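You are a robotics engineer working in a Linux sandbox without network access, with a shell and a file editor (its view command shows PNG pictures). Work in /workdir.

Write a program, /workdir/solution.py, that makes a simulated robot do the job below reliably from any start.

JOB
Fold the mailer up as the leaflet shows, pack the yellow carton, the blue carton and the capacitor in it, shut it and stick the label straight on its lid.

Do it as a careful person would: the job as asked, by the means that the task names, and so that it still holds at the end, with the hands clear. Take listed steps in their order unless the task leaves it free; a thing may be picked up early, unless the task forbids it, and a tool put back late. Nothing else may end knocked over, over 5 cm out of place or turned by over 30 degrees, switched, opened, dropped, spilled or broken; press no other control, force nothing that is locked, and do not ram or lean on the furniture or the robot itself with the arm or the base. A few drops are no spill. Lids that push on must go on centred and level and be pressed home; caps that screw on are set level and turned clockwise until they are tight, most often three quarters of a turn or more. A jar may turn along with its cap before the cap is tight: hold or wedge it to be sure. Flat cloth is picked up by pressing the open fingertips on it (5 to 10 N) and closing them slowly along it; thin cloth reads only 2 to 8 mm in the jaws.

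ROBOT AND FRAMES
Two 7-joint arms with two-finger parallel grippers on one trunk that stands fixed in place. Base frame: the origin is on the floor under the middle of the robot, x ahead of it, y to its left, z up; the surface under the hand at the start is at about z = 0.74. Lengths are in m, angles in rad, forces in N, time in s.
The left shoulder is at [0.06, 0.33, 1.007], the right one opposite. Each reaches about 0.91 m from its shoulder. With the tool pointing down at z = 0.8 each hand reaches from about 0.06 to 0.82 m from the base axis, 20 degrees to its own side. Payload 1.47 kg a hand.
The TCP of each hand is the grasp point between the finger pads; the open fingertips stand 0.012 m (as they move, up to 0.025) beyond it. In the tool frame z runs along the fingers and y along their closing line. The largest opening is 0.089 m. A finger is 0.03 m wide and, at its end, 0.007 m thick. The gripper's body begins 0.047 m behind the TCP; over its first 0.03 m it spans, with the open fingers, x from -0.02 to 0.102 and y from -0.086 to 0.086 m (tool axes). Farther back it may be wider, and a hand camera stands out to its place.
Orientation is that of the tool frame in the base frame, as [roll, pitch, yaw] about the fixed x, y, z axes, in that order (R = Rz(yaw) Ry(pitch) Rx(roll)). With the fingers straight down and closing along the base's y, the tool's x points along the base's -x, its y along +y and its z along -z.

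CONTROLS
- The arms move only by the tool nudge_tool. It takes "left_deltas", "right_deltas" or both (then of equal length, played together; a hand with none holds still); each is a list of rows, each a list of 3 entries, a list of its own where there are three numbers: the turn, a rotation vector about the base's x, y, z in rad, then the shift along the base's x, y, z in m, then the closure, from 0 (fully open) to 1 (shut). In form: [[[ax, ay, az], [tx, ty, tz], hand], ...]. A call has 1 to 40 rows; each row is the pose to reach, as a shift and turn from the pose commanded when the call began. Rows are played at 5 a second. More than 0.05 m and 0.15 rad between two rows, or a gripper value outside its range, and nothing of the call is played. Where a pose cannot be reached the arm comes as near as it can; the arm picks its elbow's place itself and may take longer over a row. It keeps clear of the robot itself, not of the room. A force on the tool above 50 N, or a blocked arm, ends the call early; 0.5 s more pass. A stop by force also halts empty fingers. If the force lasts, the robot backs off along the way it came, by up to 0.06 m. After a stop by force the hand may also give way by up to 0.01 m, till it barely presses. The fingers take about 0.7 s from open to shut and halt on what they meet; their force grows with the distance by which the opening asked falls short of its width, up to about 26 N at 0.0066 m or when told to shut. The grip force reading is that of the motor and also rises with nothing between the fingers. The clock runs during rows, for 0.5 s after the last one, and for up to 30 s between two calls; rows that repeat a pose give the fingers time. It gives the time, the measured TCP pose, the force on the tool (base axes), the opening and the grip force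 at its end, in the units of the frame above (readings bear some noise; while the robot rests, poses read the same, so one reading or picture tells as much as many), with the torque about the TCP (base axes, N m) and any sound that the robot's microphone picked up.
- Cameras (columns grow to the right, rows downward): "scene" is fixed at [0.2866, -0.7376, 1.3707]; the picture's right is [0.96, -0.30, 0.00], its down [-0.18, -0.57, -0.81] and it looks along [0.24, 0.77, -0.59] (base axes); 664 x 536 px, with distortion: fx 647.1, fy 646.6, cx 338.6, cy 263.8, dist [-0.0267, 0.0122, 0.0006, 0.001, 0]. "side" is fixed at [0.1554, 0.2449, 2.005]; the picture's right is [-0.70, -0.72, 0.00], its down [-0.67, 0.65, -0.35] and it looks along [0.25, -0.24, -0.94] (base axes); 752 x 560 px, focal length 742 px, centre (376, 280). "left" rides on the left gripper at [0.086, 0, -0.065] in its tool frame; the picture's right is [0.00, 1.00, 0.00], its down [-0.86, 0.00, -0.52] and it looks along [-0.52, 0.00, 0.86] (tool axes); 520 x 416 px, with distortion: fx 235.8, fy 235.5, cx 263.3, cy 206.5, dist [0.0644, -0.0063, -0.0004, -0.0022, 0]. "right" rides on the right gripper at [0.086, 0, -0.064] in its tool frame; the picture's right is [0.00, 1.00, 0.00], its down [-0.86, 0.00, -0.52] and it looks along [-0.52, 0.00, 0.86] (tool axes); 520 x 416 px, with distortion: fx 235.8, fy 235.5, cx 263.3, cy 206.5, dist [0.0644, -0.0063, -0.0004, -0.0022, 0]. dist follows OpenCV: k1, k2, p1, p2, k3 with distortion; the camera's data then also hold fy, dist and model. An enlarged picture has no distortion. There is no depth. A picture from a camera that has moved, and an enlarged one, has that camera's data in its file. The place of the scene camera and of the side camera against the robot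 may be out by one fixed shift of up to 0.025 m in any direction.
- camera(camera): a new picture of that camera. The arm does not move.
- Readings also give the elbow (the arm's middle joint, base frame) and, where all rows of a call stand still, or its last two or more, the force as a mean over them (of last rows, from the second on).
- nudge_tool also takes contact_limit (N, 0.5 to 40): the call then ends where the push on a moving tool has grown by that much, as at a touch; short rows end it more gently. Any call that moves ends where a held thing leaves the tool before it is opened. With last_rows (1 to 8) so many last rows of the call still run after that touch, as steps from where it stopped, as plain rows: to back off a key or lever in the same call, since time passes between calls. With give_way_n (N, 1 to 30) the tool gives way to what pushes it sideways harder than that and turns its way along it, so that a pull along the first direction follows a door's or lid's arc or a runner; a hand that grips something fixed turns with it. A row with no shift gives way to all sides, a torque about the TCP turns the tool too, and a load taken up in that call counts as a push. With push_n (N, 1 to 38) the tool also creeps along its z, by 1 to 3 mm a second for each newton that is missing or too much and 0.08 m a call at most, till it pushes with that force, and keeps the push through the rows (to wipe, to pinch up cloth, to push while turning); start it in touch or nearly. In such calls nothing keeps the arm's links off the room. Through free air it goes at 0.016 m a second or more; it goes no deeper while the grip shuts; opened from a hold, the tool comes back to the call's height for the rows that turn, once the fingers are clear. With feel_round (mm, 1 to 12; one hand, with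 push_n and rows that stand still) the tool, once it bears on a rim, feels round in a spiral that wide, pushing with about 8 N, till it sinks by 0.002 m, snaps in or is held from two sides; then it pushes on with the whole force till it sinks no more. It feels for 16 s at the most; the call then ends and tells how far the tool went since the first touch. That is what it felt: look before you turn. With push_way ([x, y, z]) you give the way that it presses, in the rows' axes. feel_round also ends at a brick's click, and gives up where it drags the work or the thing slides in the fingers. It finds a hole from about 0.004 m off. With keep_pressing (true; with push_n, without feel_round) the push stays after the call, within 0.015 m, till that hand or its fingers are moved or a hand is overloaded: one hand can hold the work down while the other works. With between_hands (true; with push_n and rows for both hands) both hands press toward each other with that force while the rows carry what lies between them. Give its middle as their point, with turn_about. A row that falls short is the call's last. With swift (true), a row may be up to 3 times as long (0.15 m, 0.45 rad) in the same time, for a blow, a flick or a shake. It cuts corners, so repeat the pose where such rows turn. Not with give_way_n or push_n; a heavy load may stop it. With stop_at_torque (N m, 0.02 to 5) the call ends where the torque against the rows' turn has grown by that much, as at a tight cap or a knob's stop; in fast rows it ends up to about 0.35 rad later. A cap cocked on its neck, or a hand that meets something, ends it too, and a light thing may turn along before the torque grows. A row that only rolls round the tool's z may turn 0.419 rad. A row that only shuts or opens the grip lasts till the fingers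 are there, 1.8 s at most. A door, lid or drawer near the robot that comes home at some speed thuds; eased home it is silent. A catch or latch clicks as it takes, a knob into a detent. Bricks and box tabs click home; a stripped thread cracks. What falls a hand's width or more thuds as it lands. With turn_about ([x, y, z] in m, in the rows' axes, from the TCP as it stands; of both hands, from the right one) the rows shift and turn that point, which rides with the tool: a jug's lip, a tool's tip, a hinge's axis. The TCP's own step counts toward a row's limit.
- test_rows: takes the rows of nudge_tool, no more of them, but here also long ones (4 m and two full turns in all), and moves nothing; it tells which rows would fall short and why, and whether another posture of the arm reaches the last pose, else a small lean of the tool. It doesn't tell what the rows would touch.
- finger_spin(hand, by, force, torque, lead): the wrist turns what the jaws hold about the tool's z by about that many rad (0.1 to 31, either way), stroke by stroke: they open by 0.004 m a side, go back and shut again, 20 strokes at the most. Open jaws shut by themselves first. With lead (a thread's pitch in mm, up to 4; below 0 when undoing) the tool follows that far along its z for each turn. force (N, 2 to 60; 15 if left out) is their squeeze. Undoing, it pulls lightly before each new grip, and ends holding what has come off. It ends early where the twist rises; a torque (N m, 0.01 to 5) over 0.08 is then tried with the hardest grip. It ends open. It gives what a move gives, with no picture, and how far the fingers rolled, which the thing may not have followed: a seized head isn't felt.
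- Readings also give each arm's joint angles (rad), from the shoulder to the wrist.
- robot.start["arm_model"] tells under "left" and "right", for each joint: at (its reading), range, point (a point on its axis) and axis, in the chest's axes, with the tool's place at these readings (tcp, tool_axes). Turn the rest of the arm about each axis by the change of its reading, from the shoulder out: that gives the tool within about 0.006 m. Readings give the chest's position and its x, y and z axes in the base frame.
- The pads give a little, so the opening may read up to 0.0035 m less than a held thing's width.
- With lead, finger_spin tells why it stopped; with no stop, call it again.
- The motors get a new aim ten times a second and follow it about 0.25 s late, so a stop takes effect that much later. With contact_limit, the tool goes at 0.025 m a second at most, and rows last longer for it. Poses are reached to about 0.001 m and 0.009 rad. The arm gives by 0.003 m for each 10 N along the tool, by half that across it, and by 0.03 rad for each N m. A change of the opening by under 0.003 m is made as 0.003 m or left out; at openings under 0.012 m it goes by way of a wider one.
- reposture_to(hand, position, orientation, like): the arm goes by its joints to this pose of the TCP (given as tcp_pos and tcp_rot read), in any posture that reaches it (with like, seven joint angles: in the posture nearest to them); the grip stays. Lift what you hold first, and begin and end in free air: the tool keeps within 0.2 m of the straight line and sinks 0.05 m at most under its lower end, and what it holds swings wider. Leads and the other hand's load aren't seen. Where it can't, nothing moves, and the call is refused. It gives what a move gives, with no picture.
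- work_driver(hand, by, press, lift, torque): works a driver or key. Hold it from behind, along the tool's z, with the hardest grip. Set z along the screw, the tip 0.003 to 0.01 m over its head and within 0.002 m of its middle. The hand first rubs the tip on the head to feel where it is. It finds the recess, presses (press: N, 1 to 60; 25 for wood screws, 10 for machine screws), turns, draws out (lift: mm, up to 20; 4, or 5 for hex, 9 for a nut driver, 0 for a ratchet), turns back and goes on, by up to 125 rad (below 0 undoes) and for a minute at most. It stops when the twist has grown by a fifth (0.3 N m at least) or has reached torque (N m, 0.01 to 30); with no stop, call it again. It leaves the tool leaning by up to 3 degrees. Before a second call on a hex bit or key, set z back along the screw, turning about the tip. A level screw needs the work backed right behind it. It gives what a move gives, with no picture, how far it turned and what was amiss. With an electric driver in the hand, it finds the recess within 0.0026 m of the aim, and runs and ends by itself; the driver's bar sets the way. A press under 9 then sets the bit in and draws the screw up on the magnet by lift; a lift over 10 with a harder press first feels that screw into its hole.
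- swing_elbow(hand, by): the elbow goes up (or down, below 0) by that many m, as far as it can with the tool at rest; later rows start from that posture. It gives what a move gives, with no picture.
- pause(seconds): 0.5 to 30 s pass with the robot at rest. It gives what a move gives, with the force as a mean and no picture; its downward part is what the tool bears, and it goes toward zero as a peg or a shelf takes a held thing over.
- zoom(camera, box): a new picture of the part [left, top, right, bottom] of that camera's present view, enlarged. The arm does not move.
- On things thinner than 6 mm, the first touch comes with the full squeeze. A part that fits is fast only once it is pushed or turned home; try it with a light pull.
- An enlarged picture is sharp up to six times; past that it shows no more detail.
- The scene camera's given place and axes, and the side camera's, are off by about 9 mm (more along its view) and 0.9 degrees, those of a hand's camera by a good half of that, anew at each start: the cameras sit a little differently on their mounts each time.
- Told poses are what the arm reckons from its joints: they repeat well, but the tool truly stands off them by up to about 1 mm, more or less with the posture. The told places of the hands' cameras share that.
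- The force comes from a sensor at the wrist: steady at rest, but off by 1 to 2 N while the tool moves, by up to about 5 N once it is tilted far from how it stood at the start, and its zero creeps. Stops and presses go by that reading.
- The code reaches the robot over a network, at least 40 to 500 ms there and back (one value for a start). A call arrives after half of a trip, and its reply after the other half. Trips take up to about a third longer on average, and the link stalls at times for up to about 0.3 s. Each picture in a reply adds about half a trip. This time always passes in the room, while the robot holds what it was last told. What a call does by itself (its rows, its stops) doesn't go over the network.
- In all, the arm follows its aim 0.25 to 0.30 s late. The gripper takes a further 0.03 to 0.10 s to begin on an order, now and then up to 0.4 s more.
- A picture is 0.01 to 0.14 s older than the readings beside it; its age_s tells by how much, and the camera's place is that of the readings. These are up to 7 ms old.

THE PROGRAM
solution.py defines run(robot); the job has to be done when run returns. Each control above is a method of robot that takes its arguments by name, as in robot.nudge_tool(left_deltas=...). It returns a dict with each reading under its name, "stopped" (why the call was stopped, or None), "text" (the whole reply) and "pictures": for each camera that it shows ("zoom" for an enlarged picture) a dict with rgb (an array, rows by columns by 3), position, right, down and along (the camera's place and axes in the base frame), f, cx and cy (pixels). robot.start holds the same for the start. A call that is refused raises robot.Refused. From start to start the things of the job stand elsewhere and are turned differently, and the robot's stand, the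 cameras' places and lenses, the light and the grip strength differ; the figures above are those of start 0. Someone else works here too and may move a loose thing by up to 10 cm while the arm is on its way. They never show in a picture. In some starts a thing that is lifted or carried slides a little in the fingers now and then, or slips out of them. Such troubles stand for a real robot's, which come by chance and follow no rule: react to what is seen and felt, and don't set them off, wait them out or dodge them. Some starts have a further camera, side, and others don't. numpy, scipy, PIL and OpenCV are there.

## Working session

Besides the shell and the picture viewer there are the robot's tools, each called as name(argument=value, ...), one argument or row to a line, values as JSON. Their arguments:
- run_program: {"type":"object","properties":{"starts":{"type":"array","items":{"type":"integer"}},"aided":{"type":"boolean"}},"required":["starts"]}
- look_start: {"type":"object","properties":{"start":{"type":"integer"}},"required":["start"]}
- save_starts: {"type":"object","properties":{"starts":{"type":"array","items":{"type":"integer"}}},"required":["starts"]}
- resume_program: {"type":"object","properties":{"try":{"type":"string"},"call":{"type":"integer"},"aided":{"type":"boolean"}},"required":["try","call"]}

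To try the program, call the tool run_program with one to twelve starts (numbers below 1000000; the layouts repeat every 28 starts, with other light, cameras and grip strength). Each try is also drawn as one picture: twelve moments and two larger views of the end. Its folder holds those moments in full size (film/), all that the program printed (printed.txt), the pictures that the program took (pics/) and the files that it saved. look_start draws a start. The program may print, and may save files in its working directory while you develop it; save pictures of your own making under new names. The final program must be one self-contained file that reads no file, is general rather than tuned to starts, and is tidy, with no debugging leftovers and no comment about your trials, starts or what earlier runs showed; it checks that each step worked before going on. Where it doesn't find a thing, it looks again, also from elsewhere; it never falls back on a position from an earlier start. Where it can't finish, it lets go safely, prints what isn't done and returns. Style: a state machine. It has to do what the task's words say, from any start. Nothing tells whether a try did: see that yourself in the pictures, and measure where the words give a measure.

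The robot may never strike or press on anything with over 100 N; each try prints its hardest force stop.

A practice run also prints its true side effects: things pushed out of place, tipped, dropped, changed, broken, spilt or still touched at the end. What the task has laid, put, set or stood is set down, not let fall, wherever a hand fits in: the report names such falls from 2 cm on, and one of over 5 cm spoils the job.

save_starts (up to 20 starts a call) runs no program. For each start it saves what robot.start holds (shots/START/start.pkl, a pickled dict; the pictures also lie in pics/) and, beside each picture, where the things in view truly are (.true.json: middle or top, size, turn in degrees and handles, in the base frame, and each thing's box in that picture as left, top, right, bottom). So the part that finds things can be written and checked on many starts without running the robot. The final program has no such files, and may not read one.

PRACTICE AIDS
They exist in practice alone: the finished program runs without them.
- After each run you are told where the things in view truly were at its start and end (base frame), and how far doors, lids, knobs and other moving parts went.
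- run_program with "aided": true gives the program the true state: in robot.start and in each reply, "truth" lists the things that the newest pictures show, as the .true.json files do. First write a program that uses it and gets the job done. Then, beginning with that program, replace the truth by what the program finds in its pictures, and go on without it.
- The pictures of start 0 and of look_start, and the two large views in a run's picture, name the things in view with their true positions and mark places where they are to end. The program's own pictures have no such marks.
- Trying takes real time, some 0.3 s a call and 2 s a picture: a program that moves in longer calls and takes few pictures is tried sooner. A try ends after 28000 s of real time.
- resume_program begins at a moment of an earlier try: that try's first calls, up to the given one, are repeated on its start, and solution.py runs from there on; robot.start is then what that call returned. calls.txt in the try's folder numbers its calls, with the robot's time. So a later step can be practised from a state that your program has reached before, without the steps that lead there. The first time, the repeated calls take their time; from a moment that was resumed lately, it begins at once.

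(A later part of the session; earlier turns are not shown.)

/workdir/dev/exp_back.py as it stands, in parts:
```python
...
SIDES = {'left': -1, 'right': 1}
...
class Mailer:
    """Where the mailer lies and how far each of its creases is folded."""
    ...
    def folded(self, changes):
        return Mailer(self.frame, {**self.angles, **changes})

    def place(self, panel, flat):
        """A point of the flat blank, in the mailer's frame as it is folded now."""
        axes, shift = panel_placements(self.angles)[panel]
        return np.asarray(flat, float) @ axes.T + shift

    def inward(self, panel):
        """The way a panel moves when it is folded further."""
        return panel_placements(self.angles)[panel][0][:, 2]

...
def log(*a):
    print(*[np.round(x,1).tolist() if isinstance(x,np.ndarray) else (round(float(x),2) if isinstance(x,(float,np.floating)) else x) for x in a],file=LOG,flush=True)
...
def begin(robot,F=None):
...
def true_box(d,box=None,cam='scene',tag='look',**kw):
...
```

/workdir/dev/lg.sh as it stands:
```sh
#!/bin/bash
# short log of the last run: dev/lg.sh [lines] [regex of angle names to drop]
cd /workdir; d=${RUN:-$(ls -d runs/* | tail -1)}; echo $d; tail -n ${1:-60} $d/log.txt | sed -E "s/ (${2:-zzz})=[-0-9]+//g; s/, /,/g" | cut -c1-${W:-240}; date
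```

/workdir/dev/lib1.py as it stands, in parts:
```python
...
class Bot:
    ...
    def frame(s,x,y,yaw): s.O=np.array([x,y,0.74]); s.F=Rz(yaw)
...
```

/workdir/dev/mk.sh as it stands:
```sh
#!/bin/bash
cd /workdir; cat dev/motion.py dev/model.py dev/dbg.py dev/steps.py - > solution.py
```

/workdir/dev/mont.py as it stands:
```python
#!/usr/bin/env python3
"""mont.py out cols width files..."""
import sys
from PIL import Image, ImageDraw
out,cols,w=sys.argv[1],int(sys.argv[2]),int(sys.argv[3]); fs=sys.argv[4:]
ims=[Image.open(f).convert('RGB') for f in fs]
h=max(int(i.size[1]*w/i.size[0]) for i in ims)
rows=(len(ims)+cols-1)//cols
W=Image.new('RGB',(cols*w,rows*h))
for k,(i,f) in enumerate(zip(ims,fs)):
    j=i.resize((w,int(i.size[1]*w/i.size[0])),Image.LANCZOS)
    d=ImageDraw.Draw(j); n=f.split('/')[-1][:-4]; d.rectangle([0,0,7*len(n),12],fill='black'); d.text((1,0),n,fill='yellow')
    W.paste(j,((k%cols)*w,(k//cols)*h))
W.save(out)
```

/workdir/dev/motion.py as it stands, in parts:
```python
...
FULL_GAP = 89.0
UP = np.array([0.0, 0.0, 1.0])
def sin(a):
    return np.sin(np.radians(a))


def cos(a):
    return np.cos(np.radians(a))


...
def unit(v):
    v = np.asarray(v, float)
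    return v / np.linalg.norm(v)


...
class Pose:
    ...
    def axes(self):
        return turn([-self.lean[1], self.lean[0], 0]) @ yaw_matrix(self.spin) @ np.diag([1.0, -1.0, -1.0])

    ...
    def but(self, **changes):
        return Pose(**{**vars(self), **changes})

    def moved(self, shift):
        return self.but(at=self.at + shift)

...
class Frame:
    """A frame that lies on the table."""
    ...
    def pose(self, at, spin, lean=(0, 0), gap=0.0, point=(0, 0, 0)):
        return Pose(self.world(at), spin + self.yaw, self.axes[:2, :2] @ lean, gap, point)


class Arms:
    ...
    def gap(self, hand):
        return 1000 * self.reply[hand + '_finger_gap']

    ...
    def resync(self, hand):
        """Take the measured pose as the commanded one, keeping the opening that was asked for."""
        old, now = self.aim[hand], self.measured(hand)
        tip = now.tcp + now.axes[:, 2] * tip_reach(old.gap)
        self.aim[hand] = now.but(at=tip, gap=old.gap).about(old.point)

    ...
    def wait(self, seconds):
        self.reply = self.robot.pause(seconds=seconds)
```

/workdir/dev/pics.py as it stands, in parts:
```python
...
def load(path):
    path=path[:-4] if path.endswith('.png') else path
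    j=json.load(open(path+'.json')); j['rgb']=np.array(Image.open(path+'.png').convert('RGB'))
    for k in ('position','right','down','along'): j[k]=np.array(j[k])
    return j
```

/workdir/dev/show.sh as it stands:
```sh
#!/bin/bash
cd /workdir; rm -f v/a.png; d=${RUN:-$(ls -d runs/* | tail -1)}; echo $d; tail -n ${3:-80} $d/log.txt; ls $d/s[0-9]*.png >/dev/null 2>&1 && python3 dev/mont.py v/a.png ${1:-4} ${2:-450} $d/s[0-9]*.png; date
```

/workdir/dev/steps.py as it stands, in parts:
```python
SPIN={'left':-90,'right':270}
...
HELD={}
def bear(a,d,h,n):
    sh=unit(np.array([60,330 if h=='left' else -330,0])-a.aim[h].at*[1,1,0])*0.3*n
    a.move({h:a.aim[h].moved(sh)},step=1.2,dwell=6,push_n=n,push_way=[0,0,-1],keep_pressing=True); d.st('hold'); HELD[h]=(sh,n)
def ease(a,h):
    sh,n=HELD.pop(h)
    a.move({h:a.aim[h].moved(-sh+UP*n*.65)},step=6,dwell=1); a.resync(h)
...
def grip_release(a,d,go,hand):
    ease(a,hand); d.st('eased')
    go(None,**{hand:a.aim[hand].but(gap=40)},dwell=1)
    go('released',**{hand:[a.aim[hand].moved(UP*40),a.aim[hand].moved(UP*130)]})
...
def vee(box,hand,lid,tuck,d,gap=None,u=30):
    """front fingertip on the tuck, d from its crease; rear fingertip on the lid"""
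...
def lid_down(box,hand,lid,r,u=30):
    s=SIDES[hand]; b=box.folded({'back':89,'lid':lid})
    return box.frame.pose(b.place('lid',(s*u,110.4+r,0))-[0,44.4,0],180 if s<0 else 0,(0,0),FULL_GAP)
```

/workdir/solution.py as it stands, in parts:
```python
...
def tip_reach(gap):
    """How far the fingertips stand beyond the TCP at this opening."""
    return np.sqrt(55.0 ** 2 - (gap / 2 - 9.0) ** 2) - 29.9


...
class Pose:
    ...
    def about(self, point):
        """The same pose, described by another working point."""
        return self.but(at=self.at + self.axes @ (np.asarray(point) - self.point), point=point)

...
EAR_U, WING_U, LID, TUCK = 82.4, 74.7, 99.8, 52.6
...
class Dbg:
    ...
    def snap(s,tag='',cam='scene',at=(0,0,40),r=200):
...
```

View /workdir/v/a.png

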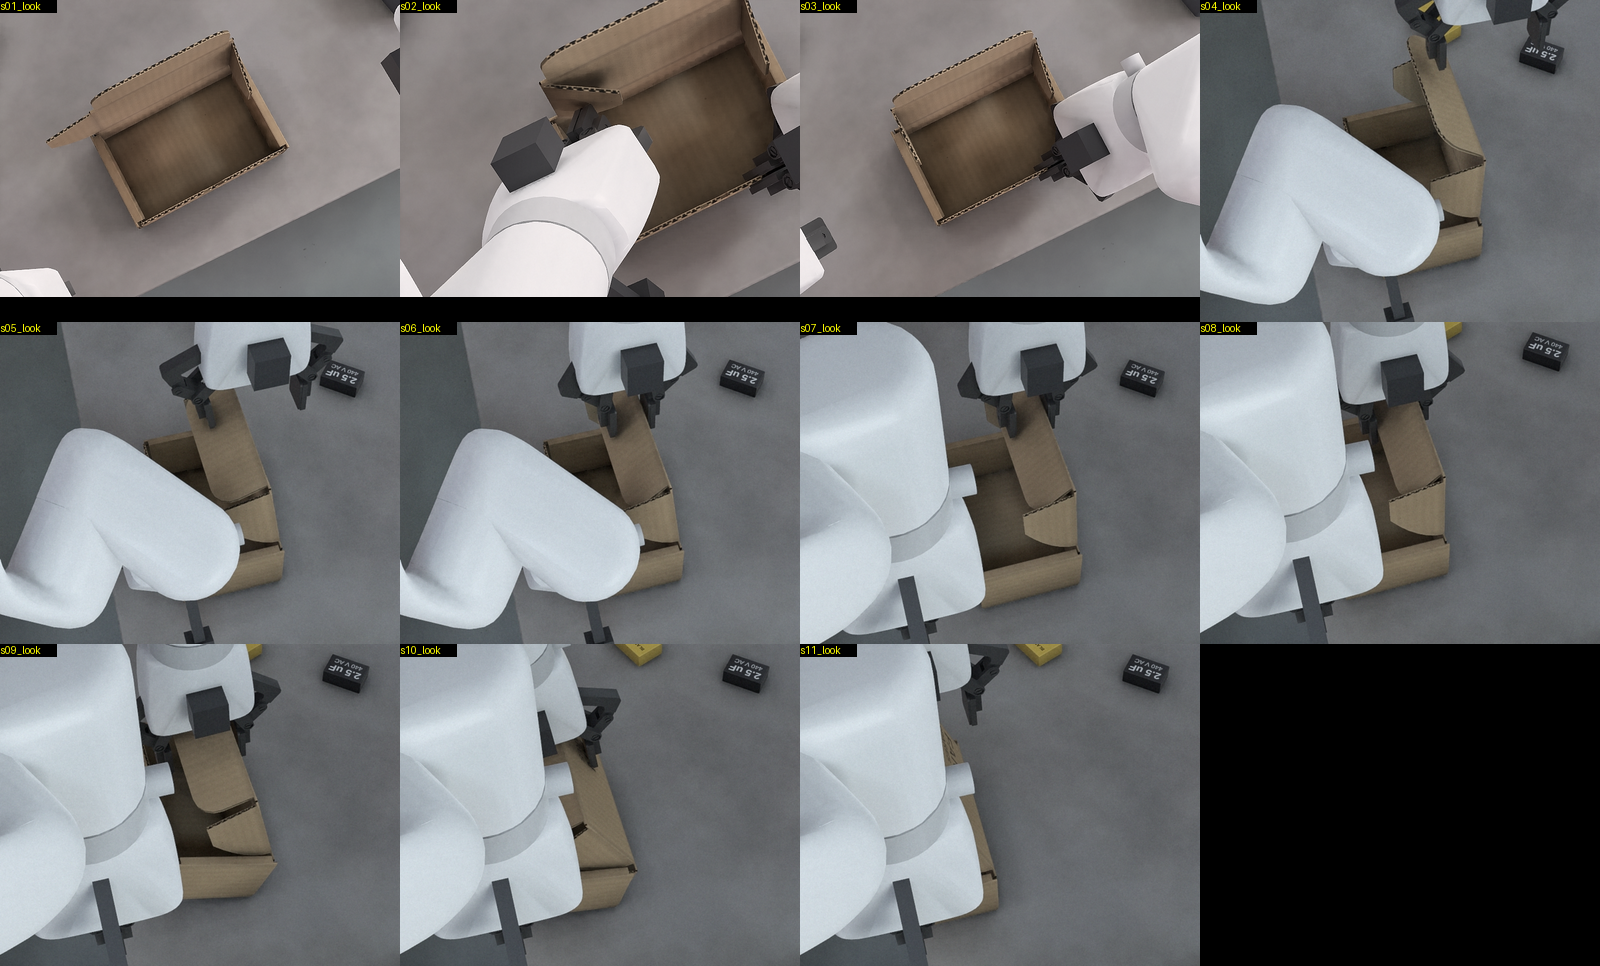

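```bash
cd /workdir; sed -n 176,192p runs/040_start24/calls.txt | tr '\n' ';'
```

```text
176 383.3 s zoom;177 389.3 s pause;178 392.5 s nudge_tool;179 392.7 s zoom;180 401.7 s nudge_tool;181 403.6 s nudge_tool;182 404.9 s nudge_tool;183 409.4 s nudge_tool;184 414.1 s pause;185 416.0 s nudge_tool;186 417.5 s nudge_tool;187 420.6 s nudge_tool;188 420.8 s camera;189 421.1 s zoom;190 423.5 s nudge_tool;191 423.7 s zoom;192 425.6 s nudge_tool;
```

```bash
cd /workdir; cat >> dev/steps.py <<'EOF'
def rim_pin(box,hand):
    s=SIDES[hand]
    return box.frame.pose((s*62,-53.5,61),SPIN[hand],(s*10,-18),0,(-8,-s*6.5,0))
def firm(a,d,go,tag,hand,poses,holder,**k):
    """go through the poses, resuming after a false 'left the tool' stop"""
    for i in range(4):
        r=go(tag,**{hand:poses},**k)
        if not r or 'left the tool' not in r: return r
        if holder:
            a.resync(holder); bear(a,d,holder,12)
        here=a.aim[hand].tcp; j=int(np.argmin([np.linalg.norm(p.tcp-here) for p in poses])); poses=poses[j:]
EOF
dev/mk.sh <<'EOF'
def run(robot):
    a,d,go=begin(robot,Frame(505,-11,-87)); box=Mailer(d.F,{'front':87,'back':88,'lid':1}); P=box.frame.pose
    a.aim['right']=a.aim['right'].but(gap=0); HELD['right']=(unit(np.array([60,-330,0])-a.aim['right'].at*[1,1,0])*3.6,12)
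    a.aim['left']=a.aim['left'].but(gap=FULL_GAP)
    grip_release(a,d,go,'right')
    box=true_box(d,box,at=(0,0,80),cam='side'); P=box.frame.pose
    p=rim_pin(box,'right')
    go(right=[P((120,-120,170),270),p.moved(UP*40),p.moved(UP*2)]); bear(a,d,'right',12)
    box=true_box(d,box,at=(0,0,80),cam='side'); P=box.frame.pose
    V=lambda l,t,d_,g=None: vee(box,'left',l,t,d_,g,u=35)
    F=lambda tag,poses,**k: firm(a,d,go,tag,'left',poses,'right',**k)
    F('push',[V(l,t,40,FULL_GAP) for l,t in ((0,35),(2,45),(4,58),(5,70),(6,82),(6,95),(6,110))],dwell=1)
    F('vee',[V(8,120,38,70),V(10,128,36)],dwell=2); log(a.gap('left'))
    F('carry',[V(20,128,33),V(30,127,31)],dwell=1); log(a.gap('left'))
    true_box(d,box,at=(0,0,80)); d.F=box.frame
    F('carry',[V(40,126,30),V(50,124,29)],dwell=1); log(a.gap('left'))
    b=true_box(d,box,at=(0,0,80)); d.F=box.frame
    if b.angles['lid']<40: return
    F('in',[V(58,120,29),V(65,115,29)],dwell=1); log(a.gap('left'))
    true_box(d,box,at=(0,0,80)); d.F=box.frame
    D=lambda l,r: lid_down(box,'left',l,r,u=35)
    F('shut',[D(66,26),D(70,35),D(74,45)],dwell=2,step=12)
    true_box(d,box,at=(0,0,80)); d.F=box.frame
    ease(a,'right'); go('leave',right=[a.aim['right'].moved(box.frame.axes@[20,-30,20]),P((200,-120,200),270)])
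    firm(a,d,go,'shut','left',[D(76,70),D(84,80),D(91,85)],None,dwell=2,step=12)
    true_box(d,box,at=(0,0,80),cam='side'); d.F=box.frame
    go('up',left=a.aim['left'].moved(UP*100),dwell=2)
    a.wait(5)
    go(left=P((-200,-80,200),180))
    true_box(d,box,at=(0,0,80),cam='side')
EOF
```

```text
(no output)
```

resume_program(
  try="040_start24",
  call=187,
  aided=true,
)

```text
start 24: the program ran to its end; ended at 469 s after 28 calls; force stops 0; side effects: none; picture: runs/041_start24/film.png
truly, at the start (base frame, m): mailer middle [0.459, -0.003, 0.741], turned -90.0 degrees; yellow carton middle [0.593, 0.233, 0.749], turned 115.0 degrees; mailer inside top [0.463, -0.003, 0.743], turned -90.0 degrees; blue carton middle [0.627, 0.369, 0.748], turned -101.0 degrees; capacitor middle [0.706, 0.151, 0.749], turned 141.0 degrees; label middle [0.548, -0.341, 0.816], turned -77.0 degrees; mailer left inner wall middle [0.457, 0.177, 0.741], turned to -0.0 degrees (shut 90.0, open 0.0); mailer left wall top middle [0.458, 0.145, 0.741], turned to -0.0 degrees (shut 90.0, open 0.0); mailer left outer wall middle [0.458, 0.112, 0.741], turned to -0.0 degrees (shut 90.0, open 0.0); mailer right front ear middle [0.38, -0.109, 0.741], turned to -0.0 degrees (shut 90.0, open 0.0); mailer left front ear middle [0.378, 0.101, 0.741], turned to -0.0 degrees (shut 90.0, open 0.0); mailer right outer wall middle [0.459, -0.119, 0.741], turned to -0.0 degrees (shut 90.0, open 0.0); mailer front wall middle [0.378, -0.004, 0.741], turned to -0.0 degrees (shut 90.0, open 0.0); mailer right wall top middle [0.459, -0.152, 0.741], turned to -0.0 degrees (shut 90.0, open 0.0); mailer left back ear middle [0.537, 0.102, 0.741], turned to 0.0 degrees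 (shut 90.0, open 0.0); mailer right inner wall middle [0.46, -0.184, 0.741], turned to -0.0 degrees (shut 90.0, open 0.0)
truly, at the end (base frame, m): mailer middle [0.458, -0.019, 0.741], turned -78.0 degrees; yellow carton middle [0.593, 0.233, 0.749], turned 115.0 degrees; mailer inside top [0.462, -0.018, 0.743], turned -78.0 degrees; blue carton middle [0.627, 0.369, 0.748], turned -101.0 degrees; capacitor middle [0.706, 0.151, 0.749], turned 141.0 degrees; label middle [0.549, -0.341, 0.815], turned -71.0 degrees; mailer left lid wing middle [0.442, 0.054, 0.82], turned to 90.2 degrees (shut 90.0, open 0.0); mailer left wall top middle [0.441, 0.062, 0.801], turned to 81.8 degrees (shut 90.0, open 0.0); mailer right lid wing middle [0.473, -0.089, 0.82], turned to 96.2 degrees (shut 90.0, open 0.0); mailer right wall top middle [0.476, -0.1, 0.801], turned to 82.8 degrees (shut 90.0, open 0.0); mailer tuck flap middle [0.415, -0.028, 0.859], turned to 69.9 degrees (shut 90.0, open 0.0); mailer left outer wall middle [0.44, 0.065, 0.771], turned to 89.6 degrees (shut 90.0, open 0.0); mailer left inner wall middle [0.441, 0.058, 0.773], turned to 97.4 degrees (shut 90.0, open 0.0); mailer left front ear middle [0.413, 0.056, 0.769], turned to 89.5 degrees (shut 90.0, open 0.0); mailer right front ear middle [0.448, -0.106, 0.769], turned to 89.5 degrees (shut 90.0, open 0.0); mailer right outer wall middle [0.476, -0.103, 0.771], turned to 89.6 degrees (shut 90.0, open 0.0)
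truly, parts that move: mailer left inner wall turns from 90 (shut) to 0 (open) degrees: -0 at the start, -0 to 97.7 on the way, 97.4 at the end; mailer left wall top turns from 90 (shut) to 0 (open) degrees: -0 at the start, -0 to 81.8 on the way, 81.8 at the end; mailer left outer wall turns from 90 (shut) to 0 (open) degrees: -0 at the start, -0 to 89.6 on the way, 89.6 at the end; mailer right front ear turns from 90 (shut) to 0 (open) degrees: -0 at the start, -0 to 89.5 on the way, 89.5 at the end; mailer left front ear turns from 90 (shut) to 0 (open) degrees: -0 at the start, -0 to 89.5 on the way, 89.5 at the end; mailer right outer wall turns from 90 (shut) to 0 (open) degrees: -0 at the start, -0 to 89.6 on the way, 89.6 at the end; mailer front wall turns from 90 (shut) to 0 (open) degrees: -0 at the start, -0 to 91.2 on the way, 90.7 at the end; mailer right wall top turns from 90 (shut) to 0 (open) degrees: -0 at the start, -0 to 82.8 on the way, 82.8 at the end
```

```bash
cd /workdir; W=200 dev/lg.sh 50 'Lfe|Lbe|Rfe|Rbe|Lin|Lout|Rin|Rout|Ltop|Rtop'; dev/show.sh 4 400 0
```

```text
runs/041_start24
eased t 421.9 l [-24.4,85.4,194.1] [0.2,0.1,0.4] r [38.8,-54.3,35.7] [0.2,0.5,0.4] | M[0,-2,3] y-1 t1 F=89 tuck=49 lid=-1 Rwing=97 Lwing=90 
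released t 425.3 l [-24.3,85.4,194.0] [0.2,0.2,0.6] r [38.9,-54.0,166.1] [0.2,0.8,0.6] | M[3,5,1] y3 t0 tuck=49 lid=-1 Lwing=90 Rwing=96 F=89 
   snap look M[3,5,1] y3 t0 tuck=49 lid=-1 Lwing=90 Rwing=96 F=89
hold t 439.2 l [-23.5,82.2,194.1] [0.1,-0.1,0.4] r [62.4,-53.2,59.0] [0.5,0.3,11.6] | M[0,0,2] y0 t1 tuck=49 F=90 lid=-1 Rwing=96 Lwing=90 
   snap look M[0,0,2] y0 t1 tuck=49 F=90 lid=-1 Rwing=96 Lwing=90
push t 442.0 l [-34.5,51.5,147.1] [-0.2,-0.8,4.6] r [62.3,-52.9,59.0] [1.2,0.7,12.5] | M[0,0,1] y0 t0 tuck=105 lid=9 Lwing=90 F=90 Rwing=96 
vee t 443.5 l [-34.2,26.8,133.7] [1.0,0.2,1.7] r [62.2,-53.0,58.9] [1.2,0.1,12.8] | M[0,0,2] y0 t0 tuck=127 lid=6 Lwing=90 F=90 Rwing=96 
31.6
carry t 445.4 l [-34.7,7.2,121.4] [1.1,2.0,3.2] r [62.2,-53.2,58.8] [0.4,-1.0,11.5] | M[0,0,2] y0 t0 tuck=126 lid=23 Lwing=90 F=90 Rwing=96 
32.8
   snap look M[0,0,2] y0 t0 tuck=126 lid=23 Lwing=90 F=90 Rwing=96
carry t 447.7 l [-34.7,-6.0,101.0] [-0.4,-0.5,6.6] r [62.3,-53.2,58.8] [0.2,-0.6,11.1] | M[0,0,1] y0 t0 tuck=122 lid=40 Lwing=90 Rwing=96 F=90 
42.0
   snap look M[0,0,1] y0 t0 tuck=122 lid=40 Lwing=90 Rwing=96 F=90
in t 449.4 l [-34.0,-3.6,80.8] [0.2,1.2,7.9] r [62.3,-53.3,58.7] [0.3,-0.6,11.2] | M[0,0,1] y0 t0 lid=48 tuck=119 Lwing=90 Rwing=96 F=90 
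67.2
   snap look M[0,0,1] y0 t0 lid=48 tuck=119 Lwing=90 Rwing=96 F=90
shut t 451.7 l [-38.1,-27.2,80.3] [-4.0,6.5,8.7] r [63.1,-55.2,58.4] [2.4,-3.1,12.5] | M[-4,-8,1] y5 t0 Lwing=90 tuck=98 lid=48 Rwing=96 F=91 
   snap look M[-4,-8,1] y5 t0 Lwing=90 tuck=98 lid=48 Rwing=96 F=91
leave t 456.1 l [-35.8,-30.2,80.0] [-2.6,1.2,9.8] r [198.7,-118.4,201.9] [0.0,0.3,0.3] | M[0,-12,1] y7 t0 Lwing=90 lid=45 tuck=94 F=91 B=91 
shut t 458.4 l [-34.1,-75.2,64.6] [0.3,1.0,5.5] r [199.1,-118.6,201.3] [-0.1,0.4,0.0] | M[0,-49,1] y6 t0 lid=82 Lwing=90 tuck=70 F=91 B=91 
   snap look M[0,-49,1] y6 t0 lid=82 Lwing=90 tuck=70 F=91 B=91
up t 460.6 l [-35.1,-76.3,162.1] [-0.2,-0.3,0.6] r [199.0,-118.5,201.3] [0.0,0.4,-0.1] | M[0,-52,1] y6 t0 tuck=70 lid=44 Lwing=90 Rwing=96 F=91 
   snap look M[0,-52,1] y6 t0 Lwing=90 Rwing=96 tuck=70
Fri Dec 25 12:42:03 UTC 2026
runs/041_start24
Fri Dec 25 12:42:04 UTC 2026
```

View /workdir/v/a.png

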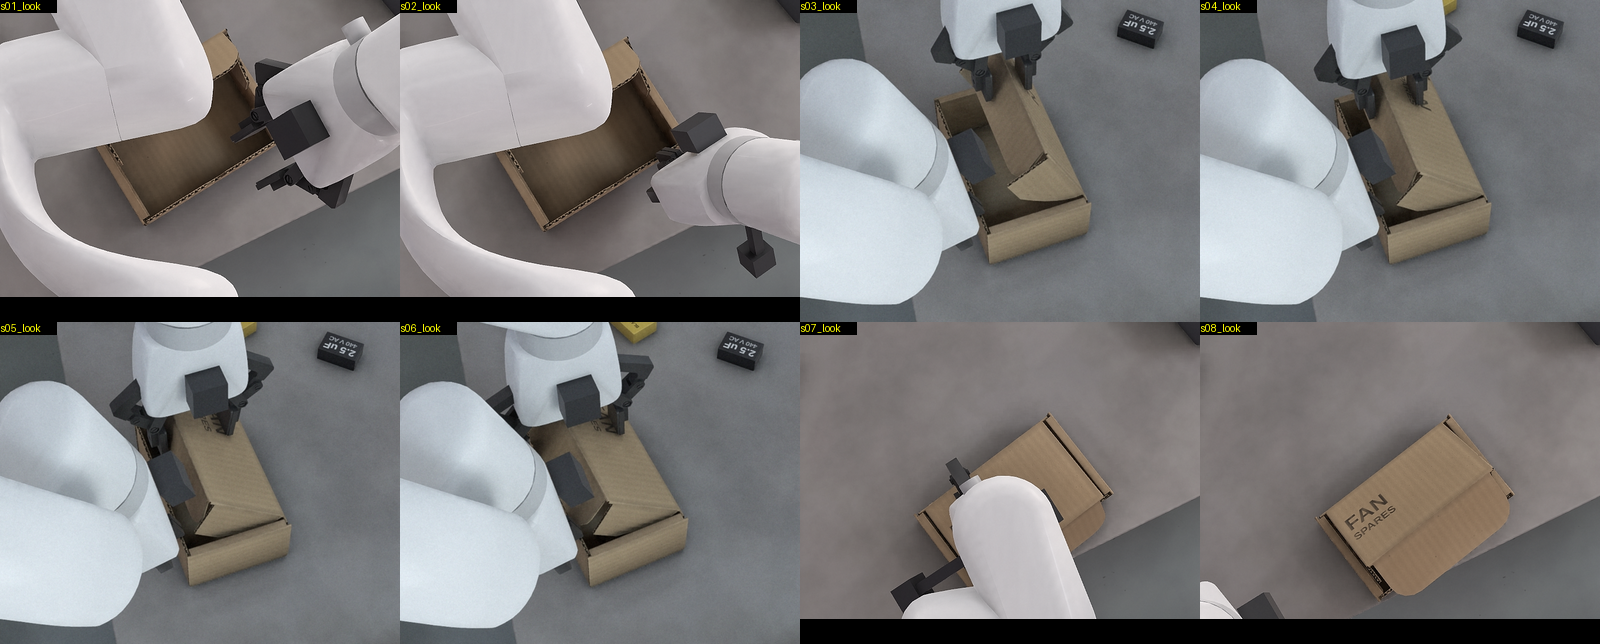

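```bash
cd /workdir; sed -n 188,200p runs/041_start24/calls.txt | tr '\n' ';'
cat >> dev/steps.py <<'EOF'
def vee(box,hand,lid,tuck,d,gap=None,u=38):
    """front fingertip on the tuck, d from its crease; rear fingertip on the lid"""
    s=SIDES[hand]; b=box.folded({'back':89,'lid':lid,'tuck':tuck})
    c=b.place('tuck',(s*u,210.2+d,0)); lean=max(0,lid+tuck/2-90); across=np.array([0,cos(lean),sin(lean)])
    if lid+tuck<91: c=c+[0,7,0]
    if gap is None:
        n=b.inward('lid'); gap=min(FULL_GAP,(b.place('lid',(s*u,110.4,0))-c)@n/(across@n))
    return box.frame.pose(c+across*gap/2-UP*2,180 if s<0 else 0,(0,-lean),gap)
def lid_down(box,hand,lid,r,gap=FULL_GAP,u=38):
    s=SIDES[hand]; b=box.folded({'back':89,'lid':lid})
    return box.frame.pose(b.place('lid',(s*u,110.4+r,0))-[0,gap/2,2],180 if s<0 else 0,(0,0),gap)
EOF
dev/mk.sh <<'EOF'
def run(robot):
    a,d,go=begin(robot,Frame(505,-11,-87)); box=Mailer(d.F,{'front':87,'back':88,'lid':1}); P=box.frame.pose
    a.aim['right']=a.aim['right'].but(gap=0); HELD['right']=(unit(np.array([60,-330,0])-a.aim['right'].at*[1,1,0])*3.6,12)
    a.aim['left']=a.aim['left'].but(gap=FULL_GAP)
    box=true_box(d,box,at=(0,0,80),cam='side'); P=box.frame.pose
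    V=lambda l,t,d_,g=None: vee(box,'left',l,t,d_,g)
    F=lambda tag,poses,**k: firm(a,d,go,tag,'left',poses,'right',**k)
    F('push',[V(l,t,40,FULL_GAP) for l,t in ((0,35),(2,45),(4,58),(5,70),(6,82),(6,95),(6,110))],dwell=1)
    F('vee',[V(8,120,38,70),V(10,128,36)],dwell=2); log(a.gap('left'))
    F('carry',[V(20,128,33),V(30,127,31),V(40,126,30),V(50,124,29)],dwell=1); log(a.gap('left'))
    b=true_box(d,box,at=(0,0,80)); d.F=box.frame
    if b.angles['lid']<40: return
    F('in',[V(58,120,28),V(65,116,27),V(70,112,25)],dwell=1); log(a.gap('left'))
    true_box(d,box,at=(0,0,80)); d.F=box.frame
    D=lambda l,r,g=FULL_GAP: lid_down(box,'left',l,r,g)
    F('shut',[D(72,72,45),D(74,74)],dwell=2,step=12)
    true_box(d,box,at=(0,0,80)); d.F=box.frame
    ease(a,'right'); go('leave',right=[a.aim['right'].moved(box.frame.axes@[20,-30,20]),P((200,-120,200),270)])
    firm(a,d,go,'shut','left',[D(80,78),D(86,80),D(93,80)],None,dwell=2,step=12)
    true_box(d,box,at=(0,0,80),cam='side'); d.F=box.frame
    firm(a,d,go,'more','left',[D(98,80)],None,dwell=4,step=12)
    go('up',left=a.aim['left'].moved(UP*100),dwell=2)
    a.wait(5)
    go(left=P((-200,-80,200),180))
    true_box(d,box,at=(0,0,80),cam='side')
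EOF
```

```text
188 421.9 s nudge_tool;189 423.4 s nudge_tool;190 425.3 s nudge_tool;191 425.4 s camera;192 425.7 s zoom;193 434.9 s nudge_tool;194 436.6 s nudge_tool;195 439.2 s nudge_tool;196 439.4 s zoom;197 442.0 s nudge_tool;198 443.5 s nudge_tool;199 445.4 s nudge_tool;200 445.6 s camera;
```

resume_program(
  try="041_start24",
  call=195,
  aided=true,
)

```text
start 24: the program ran to its end; ended at 470 s after 20 calls; force stops 0; side effects: none; picture: runs/042_start24/film.png
truly, at the start (base frame, m): mailer middle [0.459, -0.003, 0.741], turned -90.0 degrees; yellow carton middle [0.593, 0.233, 0.749], turned 115.0 degrees; mailer inside top [0.463, -0.003, 0.743], turned -90.0 degrees; blue carton middle [0.627, 0.369, 0.748], turned -101.0 degrees; capacitor middle [0.706, 0.151, 0.749], turned 141.0 degrees; label middle [0.548, -0.341, 0.816], turned -77.0 degrees; mailer left inner wall middle [0.457, 0.177, 0.741], turned to -0.0 degrees (shut 90.0, open 0.0); mailer left wall top middle [0.458, 0.145, 0.741], turned to -0.0 degrees (shut 90.0, open 0.0); mailer left outer wall middle [0.458, 0.112, 0.741], turned to -0.0 degrees (shut 90.0, open 0.0); mailer right front ear middle [0.38, -0.109, 0.741], turned to -0.0 degrees (shut 90.0, open 0.0); mailer left front ear middle [0.378, 0.101, 0.741], turned to -0.0 degrees (shut 90.0, open 0.0); mailer right outer wall middle [0.459, -0.119, 0.741], turned to -0.0 degrees (shut 90.0, open 0.0); mailer front wall middle [0.378, -0.004, 0.741], turned to -0.0 degrees (shut 90.0, open 0.0); mailer right wall top middle [0.459, -0.152, 0.741], turned to -0.0 degrees (shut 90.0, open 0.0); mailer left back ear middle [0.537, 0.102, 0.741], turned to 0.0 degrees (shut 90.0, open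 0.0); mailer right inner wall middle [0.46, -0.184, 0.741], turned to -0.0 degrees (shut 90.0, open 0.0)
truly, at the end (base frame, m): mailer middle [0.5, -0.013, 0.741], turned -82.0 degrees; yellow carton middle [0.593, 0.233, 0.749], turned 115.0 degrees; mailer inside top [0.504, -0.012, 0.743], turned -82.0 degrees; blue carton middle [0.627, 0.369, 0.748], turned -101.0 degrees; capacitor middle [0.706, 0.151, 0.749], turned 141.0 degrees; label middle [0.549, -0.341, 0.815], turned -71.0 degrees; mailer left wall top middle [0.488, 0.069, 0.801], turned to 81.9 degrees (shut 90.0, open 0.0); mailer left front ear middle [0.459, 0.065, 0.77], turned to 89.4 degrees (shut 90.0, open 0.0); mailer right wall top middle [0.512, -0.095, 0.801], turned to 82.7 degrees (shut 90.0, open 0.0); mailer left outer wall middle [0.488, 0.072, 0.771], turned to 89.6 degrees (shut 90.0, open 0.0); mailer left lid wing middle [0.491, 0.061, 0.777], turned to 90.3 degrees (shut 90.0, open 0.0); mailer left inner wall middle [0.489, 0.065, 0.773], turned to 97.4 degrees (shut 90.0, open 0.0); mailer right front ear middle [0.483, -0.099, 0.77], turned to 89.4 degrees (shut 90.0, open 0.0); mailer right outer wall middle [0.512, -0.098, 0.771], turned to 89.6 degrees (shut 90.0, open 0.0); mailer right inner wall middle [0.511, -0.091, 0.773], turned to 96.5 degrees (shut 90.0, open 0.0); mailer right lid wing middle [0.511, -0.084, 0.777], turned to 96.2 degrees (shut 90.0, open 0.0)
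truly, parts that move: mailer left inner wall turns from 90 (shut) to 0 (open) degrees: -0 at the start, -0 to 97.5 on the way, 97.4 at the end; mailer left wall top turns from 90 (shut) to 0 (open) degrees: -0 at the start, -0 to 81.9 on the way, 81.9 at the end; mailer left outer wall turns from 90 (shut) to 0 (open) degrees: -0 at the start, -0 to 89.6 on the way, 89.6 at the end; mailer right front ear turns from 90 (shut) to 0 (open) degrees: -0 at the start, -0 to 89.4 on the way, 89.4 at the end; mailer left front ear turns from 90 (shut) to 0 (open) degrees: -0 at the start, -0 to 89.4 on the way, 89.4 at the end; mailer right outer wall turns from 90 (shut) to 0 (open) degrees: -0 at the start, -0 to 89.6 on the way, 89.6 at the end; mailer front wall turns from 90 (shut) to 0 (open) degrees: -0 at the start, -0 to 90.7 on the way, 89.1 at the end; mailer right wall top turns from 90 (shut) to 0 (open) degrees: -0 at the start, -0 to 82.7 on the way, 82.7 at the end
```

```bash
cd /workdir; W=200 dev/lg.sh 50 'Lfe|Lbe|Rfe|Rbe|Lin|Lout|Rin|Rout|Ltop|Rtop'; dev/show.sh 3 450 0
```

```text
runs/042_start24
   snap look M[3,5,2] y3 t1 tuck=49 F=90 lid=-1 Rwing=96 Lwing=90 B=89
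push t 442.3 l [-38.2,51.5,144.4] [-1.0,-0.7,5.1] r [55.6,-60.9,57.4] [1.0,0.5,12.3] | M[0,0,1] y0 t0 tuck=109 lid=11 Lwing=90 F=90 Rwing=96 
vee t 443.8 l [-37.7,26.3,132.5] [0.6,0.0,2.5] r [55.6,-60.9,57.4] [1.2,0.2,12.8] | M[0,0,1] y0 t0 tuck=128 Lwing=90 lid=7 F=90 Rwing=96 
31.9
carry t 446.1 l [-37.9,-13.4,101.9] [-0.2,0.7,2.7] r [55.5,-61.1,57.4] [0.4,1.4,10.4] | M[0,0,2] y0 t0 tuck=126 lid=46 Lwing=90 Rwing=96 F=90 
30.5
   snap look M[0,0,2] y0 t0 tuck=126 lid=46 Lwing=90 Rwing=96 F=90
in t 448.4 l [-38.0,-28.9,78.3] [-0.0,1.6,2.8] r [55.4,-62.1,57.2] [0.3,-0.5,11.5] | M[0,0,3] y0 t1 tuck=120 lid=67 Lwing=90 Rwing=96 F=91 
30.8
   snap look M[0,0,3] y0 t1 tuck=120 lid=67 Lwing=90 Rwing=96 F=91
shut t 451.6 l [-37.5,-61.6,82.8] [0.4,2.0,2.2] r [55.6,-62.5,56.9] [0.6,-1.3,11.7] | M[0,-1,2] y1 t0 tuck=104 Rwing=96 F=90 lid=71 Lwing=90 
   snap look M[0,-1,2] y1 t0 tuck=104 Rwing=96 F=90 lid=71 Lwing=90
leave t 456.2 l [-37.9,-61.7,81.8] [0.5,0.2,1.1] r [200.2,-120.0,200.3] [-0.1,0.0,0.1] | M[-1,-1,1] y1 t0 tuck=103 F=90 lid=72 Lwing=90 Rwing=96 B=91 
shut t 457.9 l [-37.5,-71.2,58.9] [0.4,0.4,4.4] r [200.1,-120.1,200.1] [-0.0,0.3,-0.0] | M[-2,-7,1] y2 t0 F=89 tuck=88 lid=91 Lwing=90 B=91 Rwing=96 
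   snap look M[-2,-7,1] y2 t0 F=89 tuck=88 lid=91 Lwing=90 B=91
more t 460.1 l [-37.3,-66.8,55.6] [-1.3,3.0,10.9] r [200.0,-120.2,200.1] [-0.0,0.3,0.0] | M[-2,-7,1] y2 t0 F=89 tuck=88 lid=91 Lwing=90 B=91 Rwing=96 
up t 461.8 l [-38.1,-70.9,149.7] [-0.4,-0.1,0.7] r [200.0,-120.0,200.0] [-0.0,0.4,0.0] | M[-2,-10,1] y2 t0 lid=91 F=89 tuck=88 Lwing=90 B=91 
   snap look M[-2,-10,1] y2 t0 Lwing=90
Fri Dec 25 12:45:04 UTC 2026
runs/042_start24
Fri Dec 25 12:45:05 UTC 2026
```

View /workdir/v/a.png

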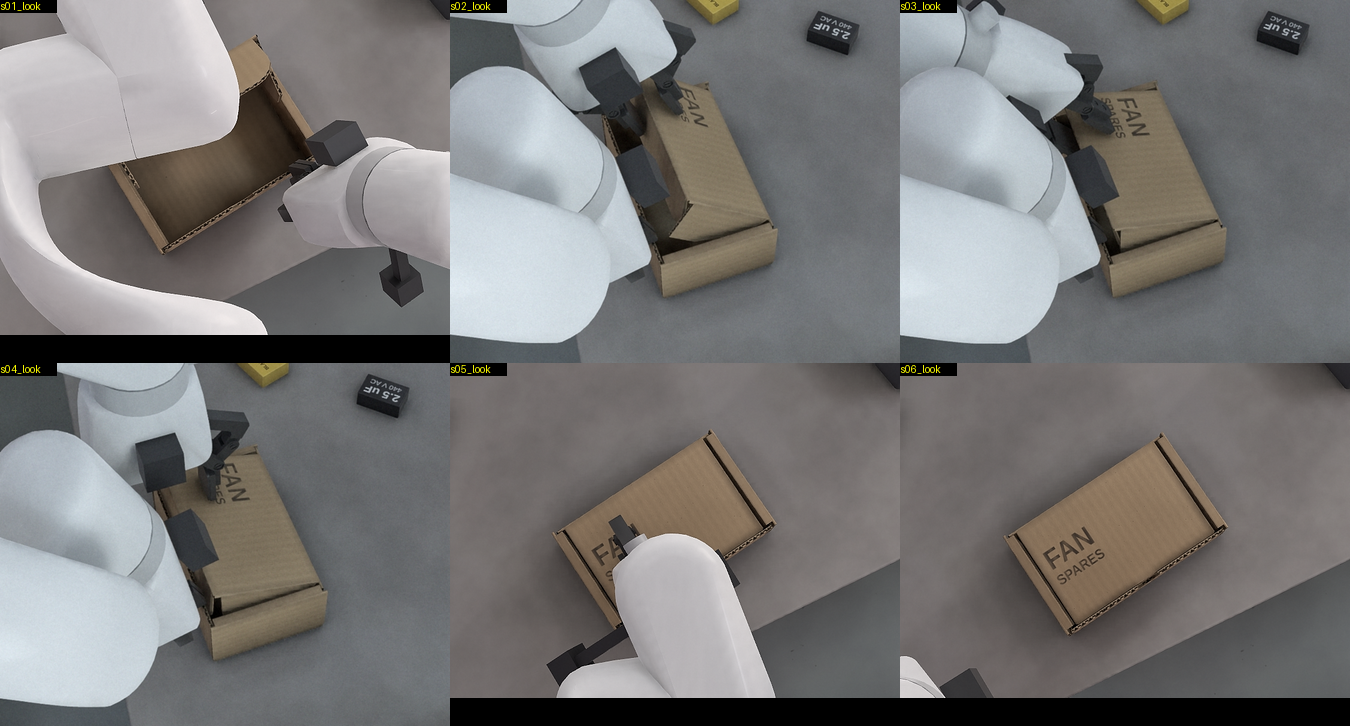

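```bash
cd /workdir
cp solution.py dev/exp_lid.py; tail -1 runs/042_start24/calls.txt; python3 -c "
import json
for s in (0,24):
  T=json.load(open(f'shots/{s}/pics/000_scene.true.json')); T=T if isinstance(T,list) else T['things']
  for t in T:
    if 'label' in t['name'] or 'feed' in t['name'] or 'goal' in t['name'] or t['name'] in ('mailer','capacitor'): print(t)
"
dev/mk.sh <<'EOF'
def run(robot):
    a,d,go=begin(robot,Frame(500,-13,-82))
    L=Frame(549,-341,-71,816)
    def view(spin,lean,dist,at=(0,0,0)): return L.pose(at,spin,lean,FULL_GAP,np.array([86,0,-65-tip_reach(FULL_GAP)])+dist*unit([-.52,0,.86]))
    for sp,lean,dist in ((270,(0,10),230),(270,(0,-35),230),(330,(0,-10),230)):
        go('view',right=[a.aim['right'].about((0,0,0)).moved(UP*30),view(sp,lean,dist)],dwell=1)
        z=robot.zoom(camera='right',box=[160,124,360,284]); d.n+=1
        Image.fromarray(z['pictures']['zoom']['rgb']).save('s%02d.png'%d.n); log([t for t in z['truth'] if 'label' in t['name']])
    d.F=L; d.snap(at=(0,0,0),r=90); d.snap(at=(0,0,0),r=90,cam='side')
EOF
```

```text
215 469.4 s zoom
{'name': 'mailer', 'centre': [0.451, -0.114, 0.741], 'size': [0.171, 0.103, 0.003], 'yaw': -101.0, 'tilt': 0, 'foot_top_z': [0.74, 0.743], 'box': [274, 310, 362, 405]}
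{'name': 'capacitor', 'centre': [0.576, 0.058, 0.749], 'size': [0.047, 0.03, 0.019], 'yaw': -76.0, 'tilt': 0, 'foot_top_z': [0.74, 0.759], 'box': [347, 247, 378, 277]}
{'name': 'label', 'centre': [0.56, -0.348, 0.816], 'size': [0.05, 0.068, 0.0], 'yaw': -121.0, 'tilt': 0, 'foot_top_z': [0.815, 0.816], 'box': [437, 408, 507, 458]}
{'name': 'mailer', 'centre': [0.459, -0.003, 0.741], 'size': [0.171, 0.103, 0.003], 'yaw': -90.0, 'tilt': 0, 'foot_top_z': [0.74, 0.743], 'box': [253, 239, 333, 334]}
{'name': 'capacitor', 'centre': [0.706, 0.151, 0.749], 'size': [0.047, 0.03, 0.019], 'yaw': 141.0, 'tilt': 0, 'foot_top_z': [0.74, 0.759], 'box': [387, 177, 415, 202]}
{'name': 'label', 'centre': [0.548, -0.341, 0.816], 'size': [0.05, 0.068, 0.0], 'yaw': -77.0, 'tilt': 0, 'foot_top_z': [0.815, 0.816], 'box': [374, 422, 437, 480]}
```

resume_program(
  try="042_start24",
  call=215,
  aided=true,
)

```text
start 24: the program ran to its end; ended at 479 s after 10 calls; force stops 0; side effects: none; picture: runs/043_start24/film.png
truly, at the start (base frame, m): mailer middle [0.459, -0.003, 0.741], turned -90.0 degrees; yellow carton middle [0.593, 0.233, 0.749], turned 115.0 degrees; mailer inside top [0.463, -0.003, 0.743], turned -90.0 degrees; blue carton middle [0.627, 0.369, 0.748], turned -101.0 degrees; capacitor middle [0.706, 0.151, 0.749], turned 141.0 degrees; label middle [0.548, -0.341, 0.816], turned -77.0 degrees; mailer left inner wall middle [0.457, 0.177, 0.741], turned to -0.0 degrees (shut 90.0, open 0.0); mailer left wall top middle [0.458, 0.145, 0.741], turned to -0.0 degrees (shut 90.0, open 0.0); mailer left outer wall middle [0.458, 0.112, 0.741], turned to -0.0 degrees (shut 90.0, open 0.0); mailer right front ear middle [0.38, -0.109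, 0.741], turned to -0.0 degrees (shut 90.0, open 0.0); mailer left front ear middle [0.378, 0.101, 0.741], turned to -0.0 degrees (shut 90.0, open 0.0); mailer right outer wall middle [0.459, -0.119, 0.741], turned to -0.0 degrees (shut 90.0, open 0.0); mailer front wall middle [0.378, -0.004, 0.741], turned to -0.0 degrees (shut 90.0, open 0.0); mailer right wall top middle [0.459, -0.152, 0.741], turned to -0.0 degrees (shut 90.0, open 0.0); mailer left back ear middle [0.537, 0.102, 0.741], turned to 0.0 degrees (shut 90.0, open 0.0); mailer right inner wall middle [0.46, -0.184, 0.741], turned to -0.0 degrees (shut 90.0, open 0.0)
truly, at the end (base frame, m): mailer middle [0.5, -0.013, 0.741], turned -82.0 degrees; yellow carton middle [0.593, 0.233, 0.749], turned 115.0 degrees; blue carton middle [0.627, 0.369, 0.748], turned -101.0 degrees; capacitor middle [0.706, 0.151, 0.749], turned 141.0 degrees; label middle [0.549, -0.341, 0.815], turned -71.0 degrees; mailer left wall top middle [0.488, 0.069, 0.801], turned to 81.9 degrees (shut 90.0, open 0.0); label feeder middle [0.596, -0.33, 0.777], turned -77.0 degrees; mailer left outer wall middle [0.488, 0.072, 0.771], turned to 89.6 degrees (shut 90.0, open 0.0); mailer left lid wing middle [0.491, 0.061, 0.777], turned to 90.3 degrees (shut 90.0, open 0.0); mailer left inner wall middle [0.489, 0.065, 0.773], turned to 97.4 degrees (shut 90.0, open 0.0); mailer left back ear middle [0.516, 0.073, 0.769], turned to 89.5 degrees (shut 90.0, open 0.0); mailer lid middle [0.5, -0.013, 0.798], turned to 91.3 degrees (shut 90.0, open 0.0); mailer front wall middle [0.449, -0.02, 0.771], turned to 89.1 degrees (shut 90.0, open 0.0); mailer tuck flap middle [0.452, -0.02, 0.77], turned to 88.2 degrees (shut 90.0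, open 0.0); mailer back wall middle [0.55, -0.006, 0.771], turned to 91.3 degrees (shut 90.0, open 0.0); mailer right wall top middle [0.512, -0.095, 0.801], turned to 82.7 degrees (shut 90.0, open 0.0)
truly, parts that move: mailer left inner wall turns from 90 (shut) to 0 (open) degrees: -0 at the start, -0 to 97.5 on the way, 97.4 at the end; mailer left wall top turns from 90 (shut) to 0 (open) degrees: -0 at the start, -0 to 81.9 on the way, 81.9 at the end; mailer left outer wall turns from 90 (shut) to 0 (open) degrees: -0 at the start, -0 to 89.6 on the way, 89.6 at the end; mailer right front ear turns from 90 (shut) to 0 (open) degrees: -0 at the start, -0 to 89.5 on the way, 89.4 at the end; mailer left front ear turns from 90 (shut) to 0 (open) degrees: -0 at the start, -0 to 89.4 on the way, 89.4 at the end; mailer right outer wall turns from 90 (shut) to 0 (open) degrees: -0 at the start, -0 to 89.6 on the way, 89.6 at the end; mailer front wall turns from 90 (shut) to 0 (open) degrees: -0 at the start, -0 to 90.7 on the way, 89.1 at the end; mailer right wall top turns from 90 (shut) to 0 (open) degrees: -0 at the start, -0 to 82.7 on the way, 82.7 at the end
```

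```bash
cd /workdir; W=250 dev/lg.sh 50 'Lfe|Lbe|Rfe|Rbe|Lin|Lout|Rin|Rout|Ltop|Rtop'; dev/show.sh 3 520 0
```

```text
runs/043_start24
view t 472.0 l [-200.1,-62.9,200.1] [0.2,-0.1,0.3] r [332.7,2.6,75.2] [0.4,0.2,0.1] | M[0,0,1] y0 t0 Lwing=90 lid=91 F=89 tuck=88 
[{'name': 'label','centre': [0.549,-0.341,0.815],'size': [0.05,0.068,0.0],'yaw': -71.0,'tilt': 0,'foot_top_z': [0.815,0.816]},{'name': 'label feeder','centre': [0.596,-0.33,0.777],'size': [0.12,0.118,0.075],'yaw': -77.0,'tilt': 0,'foot_top_z': [0.74,
view t 474.6 l [-199.8,-62.7,200.3] [-0.1,0.0,0.3] r [332.4,3.0,76.7] [-0.2,0.4,0.7] | M[0,0,1] y0 t0 Lwing=90 lid=91 F=89 tuck=88 B=91 
[{'name': 'label','centre': [0.549,-0.341,0.815],'size': [0.05,0.068,0.0],'yaw': -71.0,'tilt': 0,'foot_top_z': [0.815,0.816]},{'name': 'label feeder','centre': [0.596,-0.33,0.777],'size': [0.12,0.118,0.075],'yaw': -77.0,'tilt': 0,'foot_top_z': [0.74,
view t 476.9 l [-200.3,-62.6,200.3] [0.1,-0.2,0.2] r [331.5,2.8,95.6] [-0.3,0.6,0.5] | M[0,0,1] y0 t0 Lwing=90 lid=91 F=89 tuck=88 B=91  right hand out of reach,approached as far as the arm can: row 5 (row 5: joint 7 at its end (1 is at the shoulder)
[{'name': 'label','centre': [0.549,-0.341,0.815],'size': [0.05,0.068,0.0],'yaw': -71.0,'tilt': 0,'foot_top_z': [0.815,0.816]},{'name': 'label feeder','centre': [0.596,-0.33,0.777],'size': [0.12,0.118,0.075],'yaw': -77.0,'tilt': 0,'foot_top_z': [0.74,
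   snap  M[-326,60,-75] y-11 t0 Lwing=90 lid=91 F=89 tuck=88 B=91
   snap  M[-326,60,-75] y-11 t0 Lwing=90 lid=91 F=89 tuck=88 B=91
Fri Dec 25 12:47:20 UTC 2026
runs/043_start24
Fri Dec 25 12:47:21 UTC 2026
```

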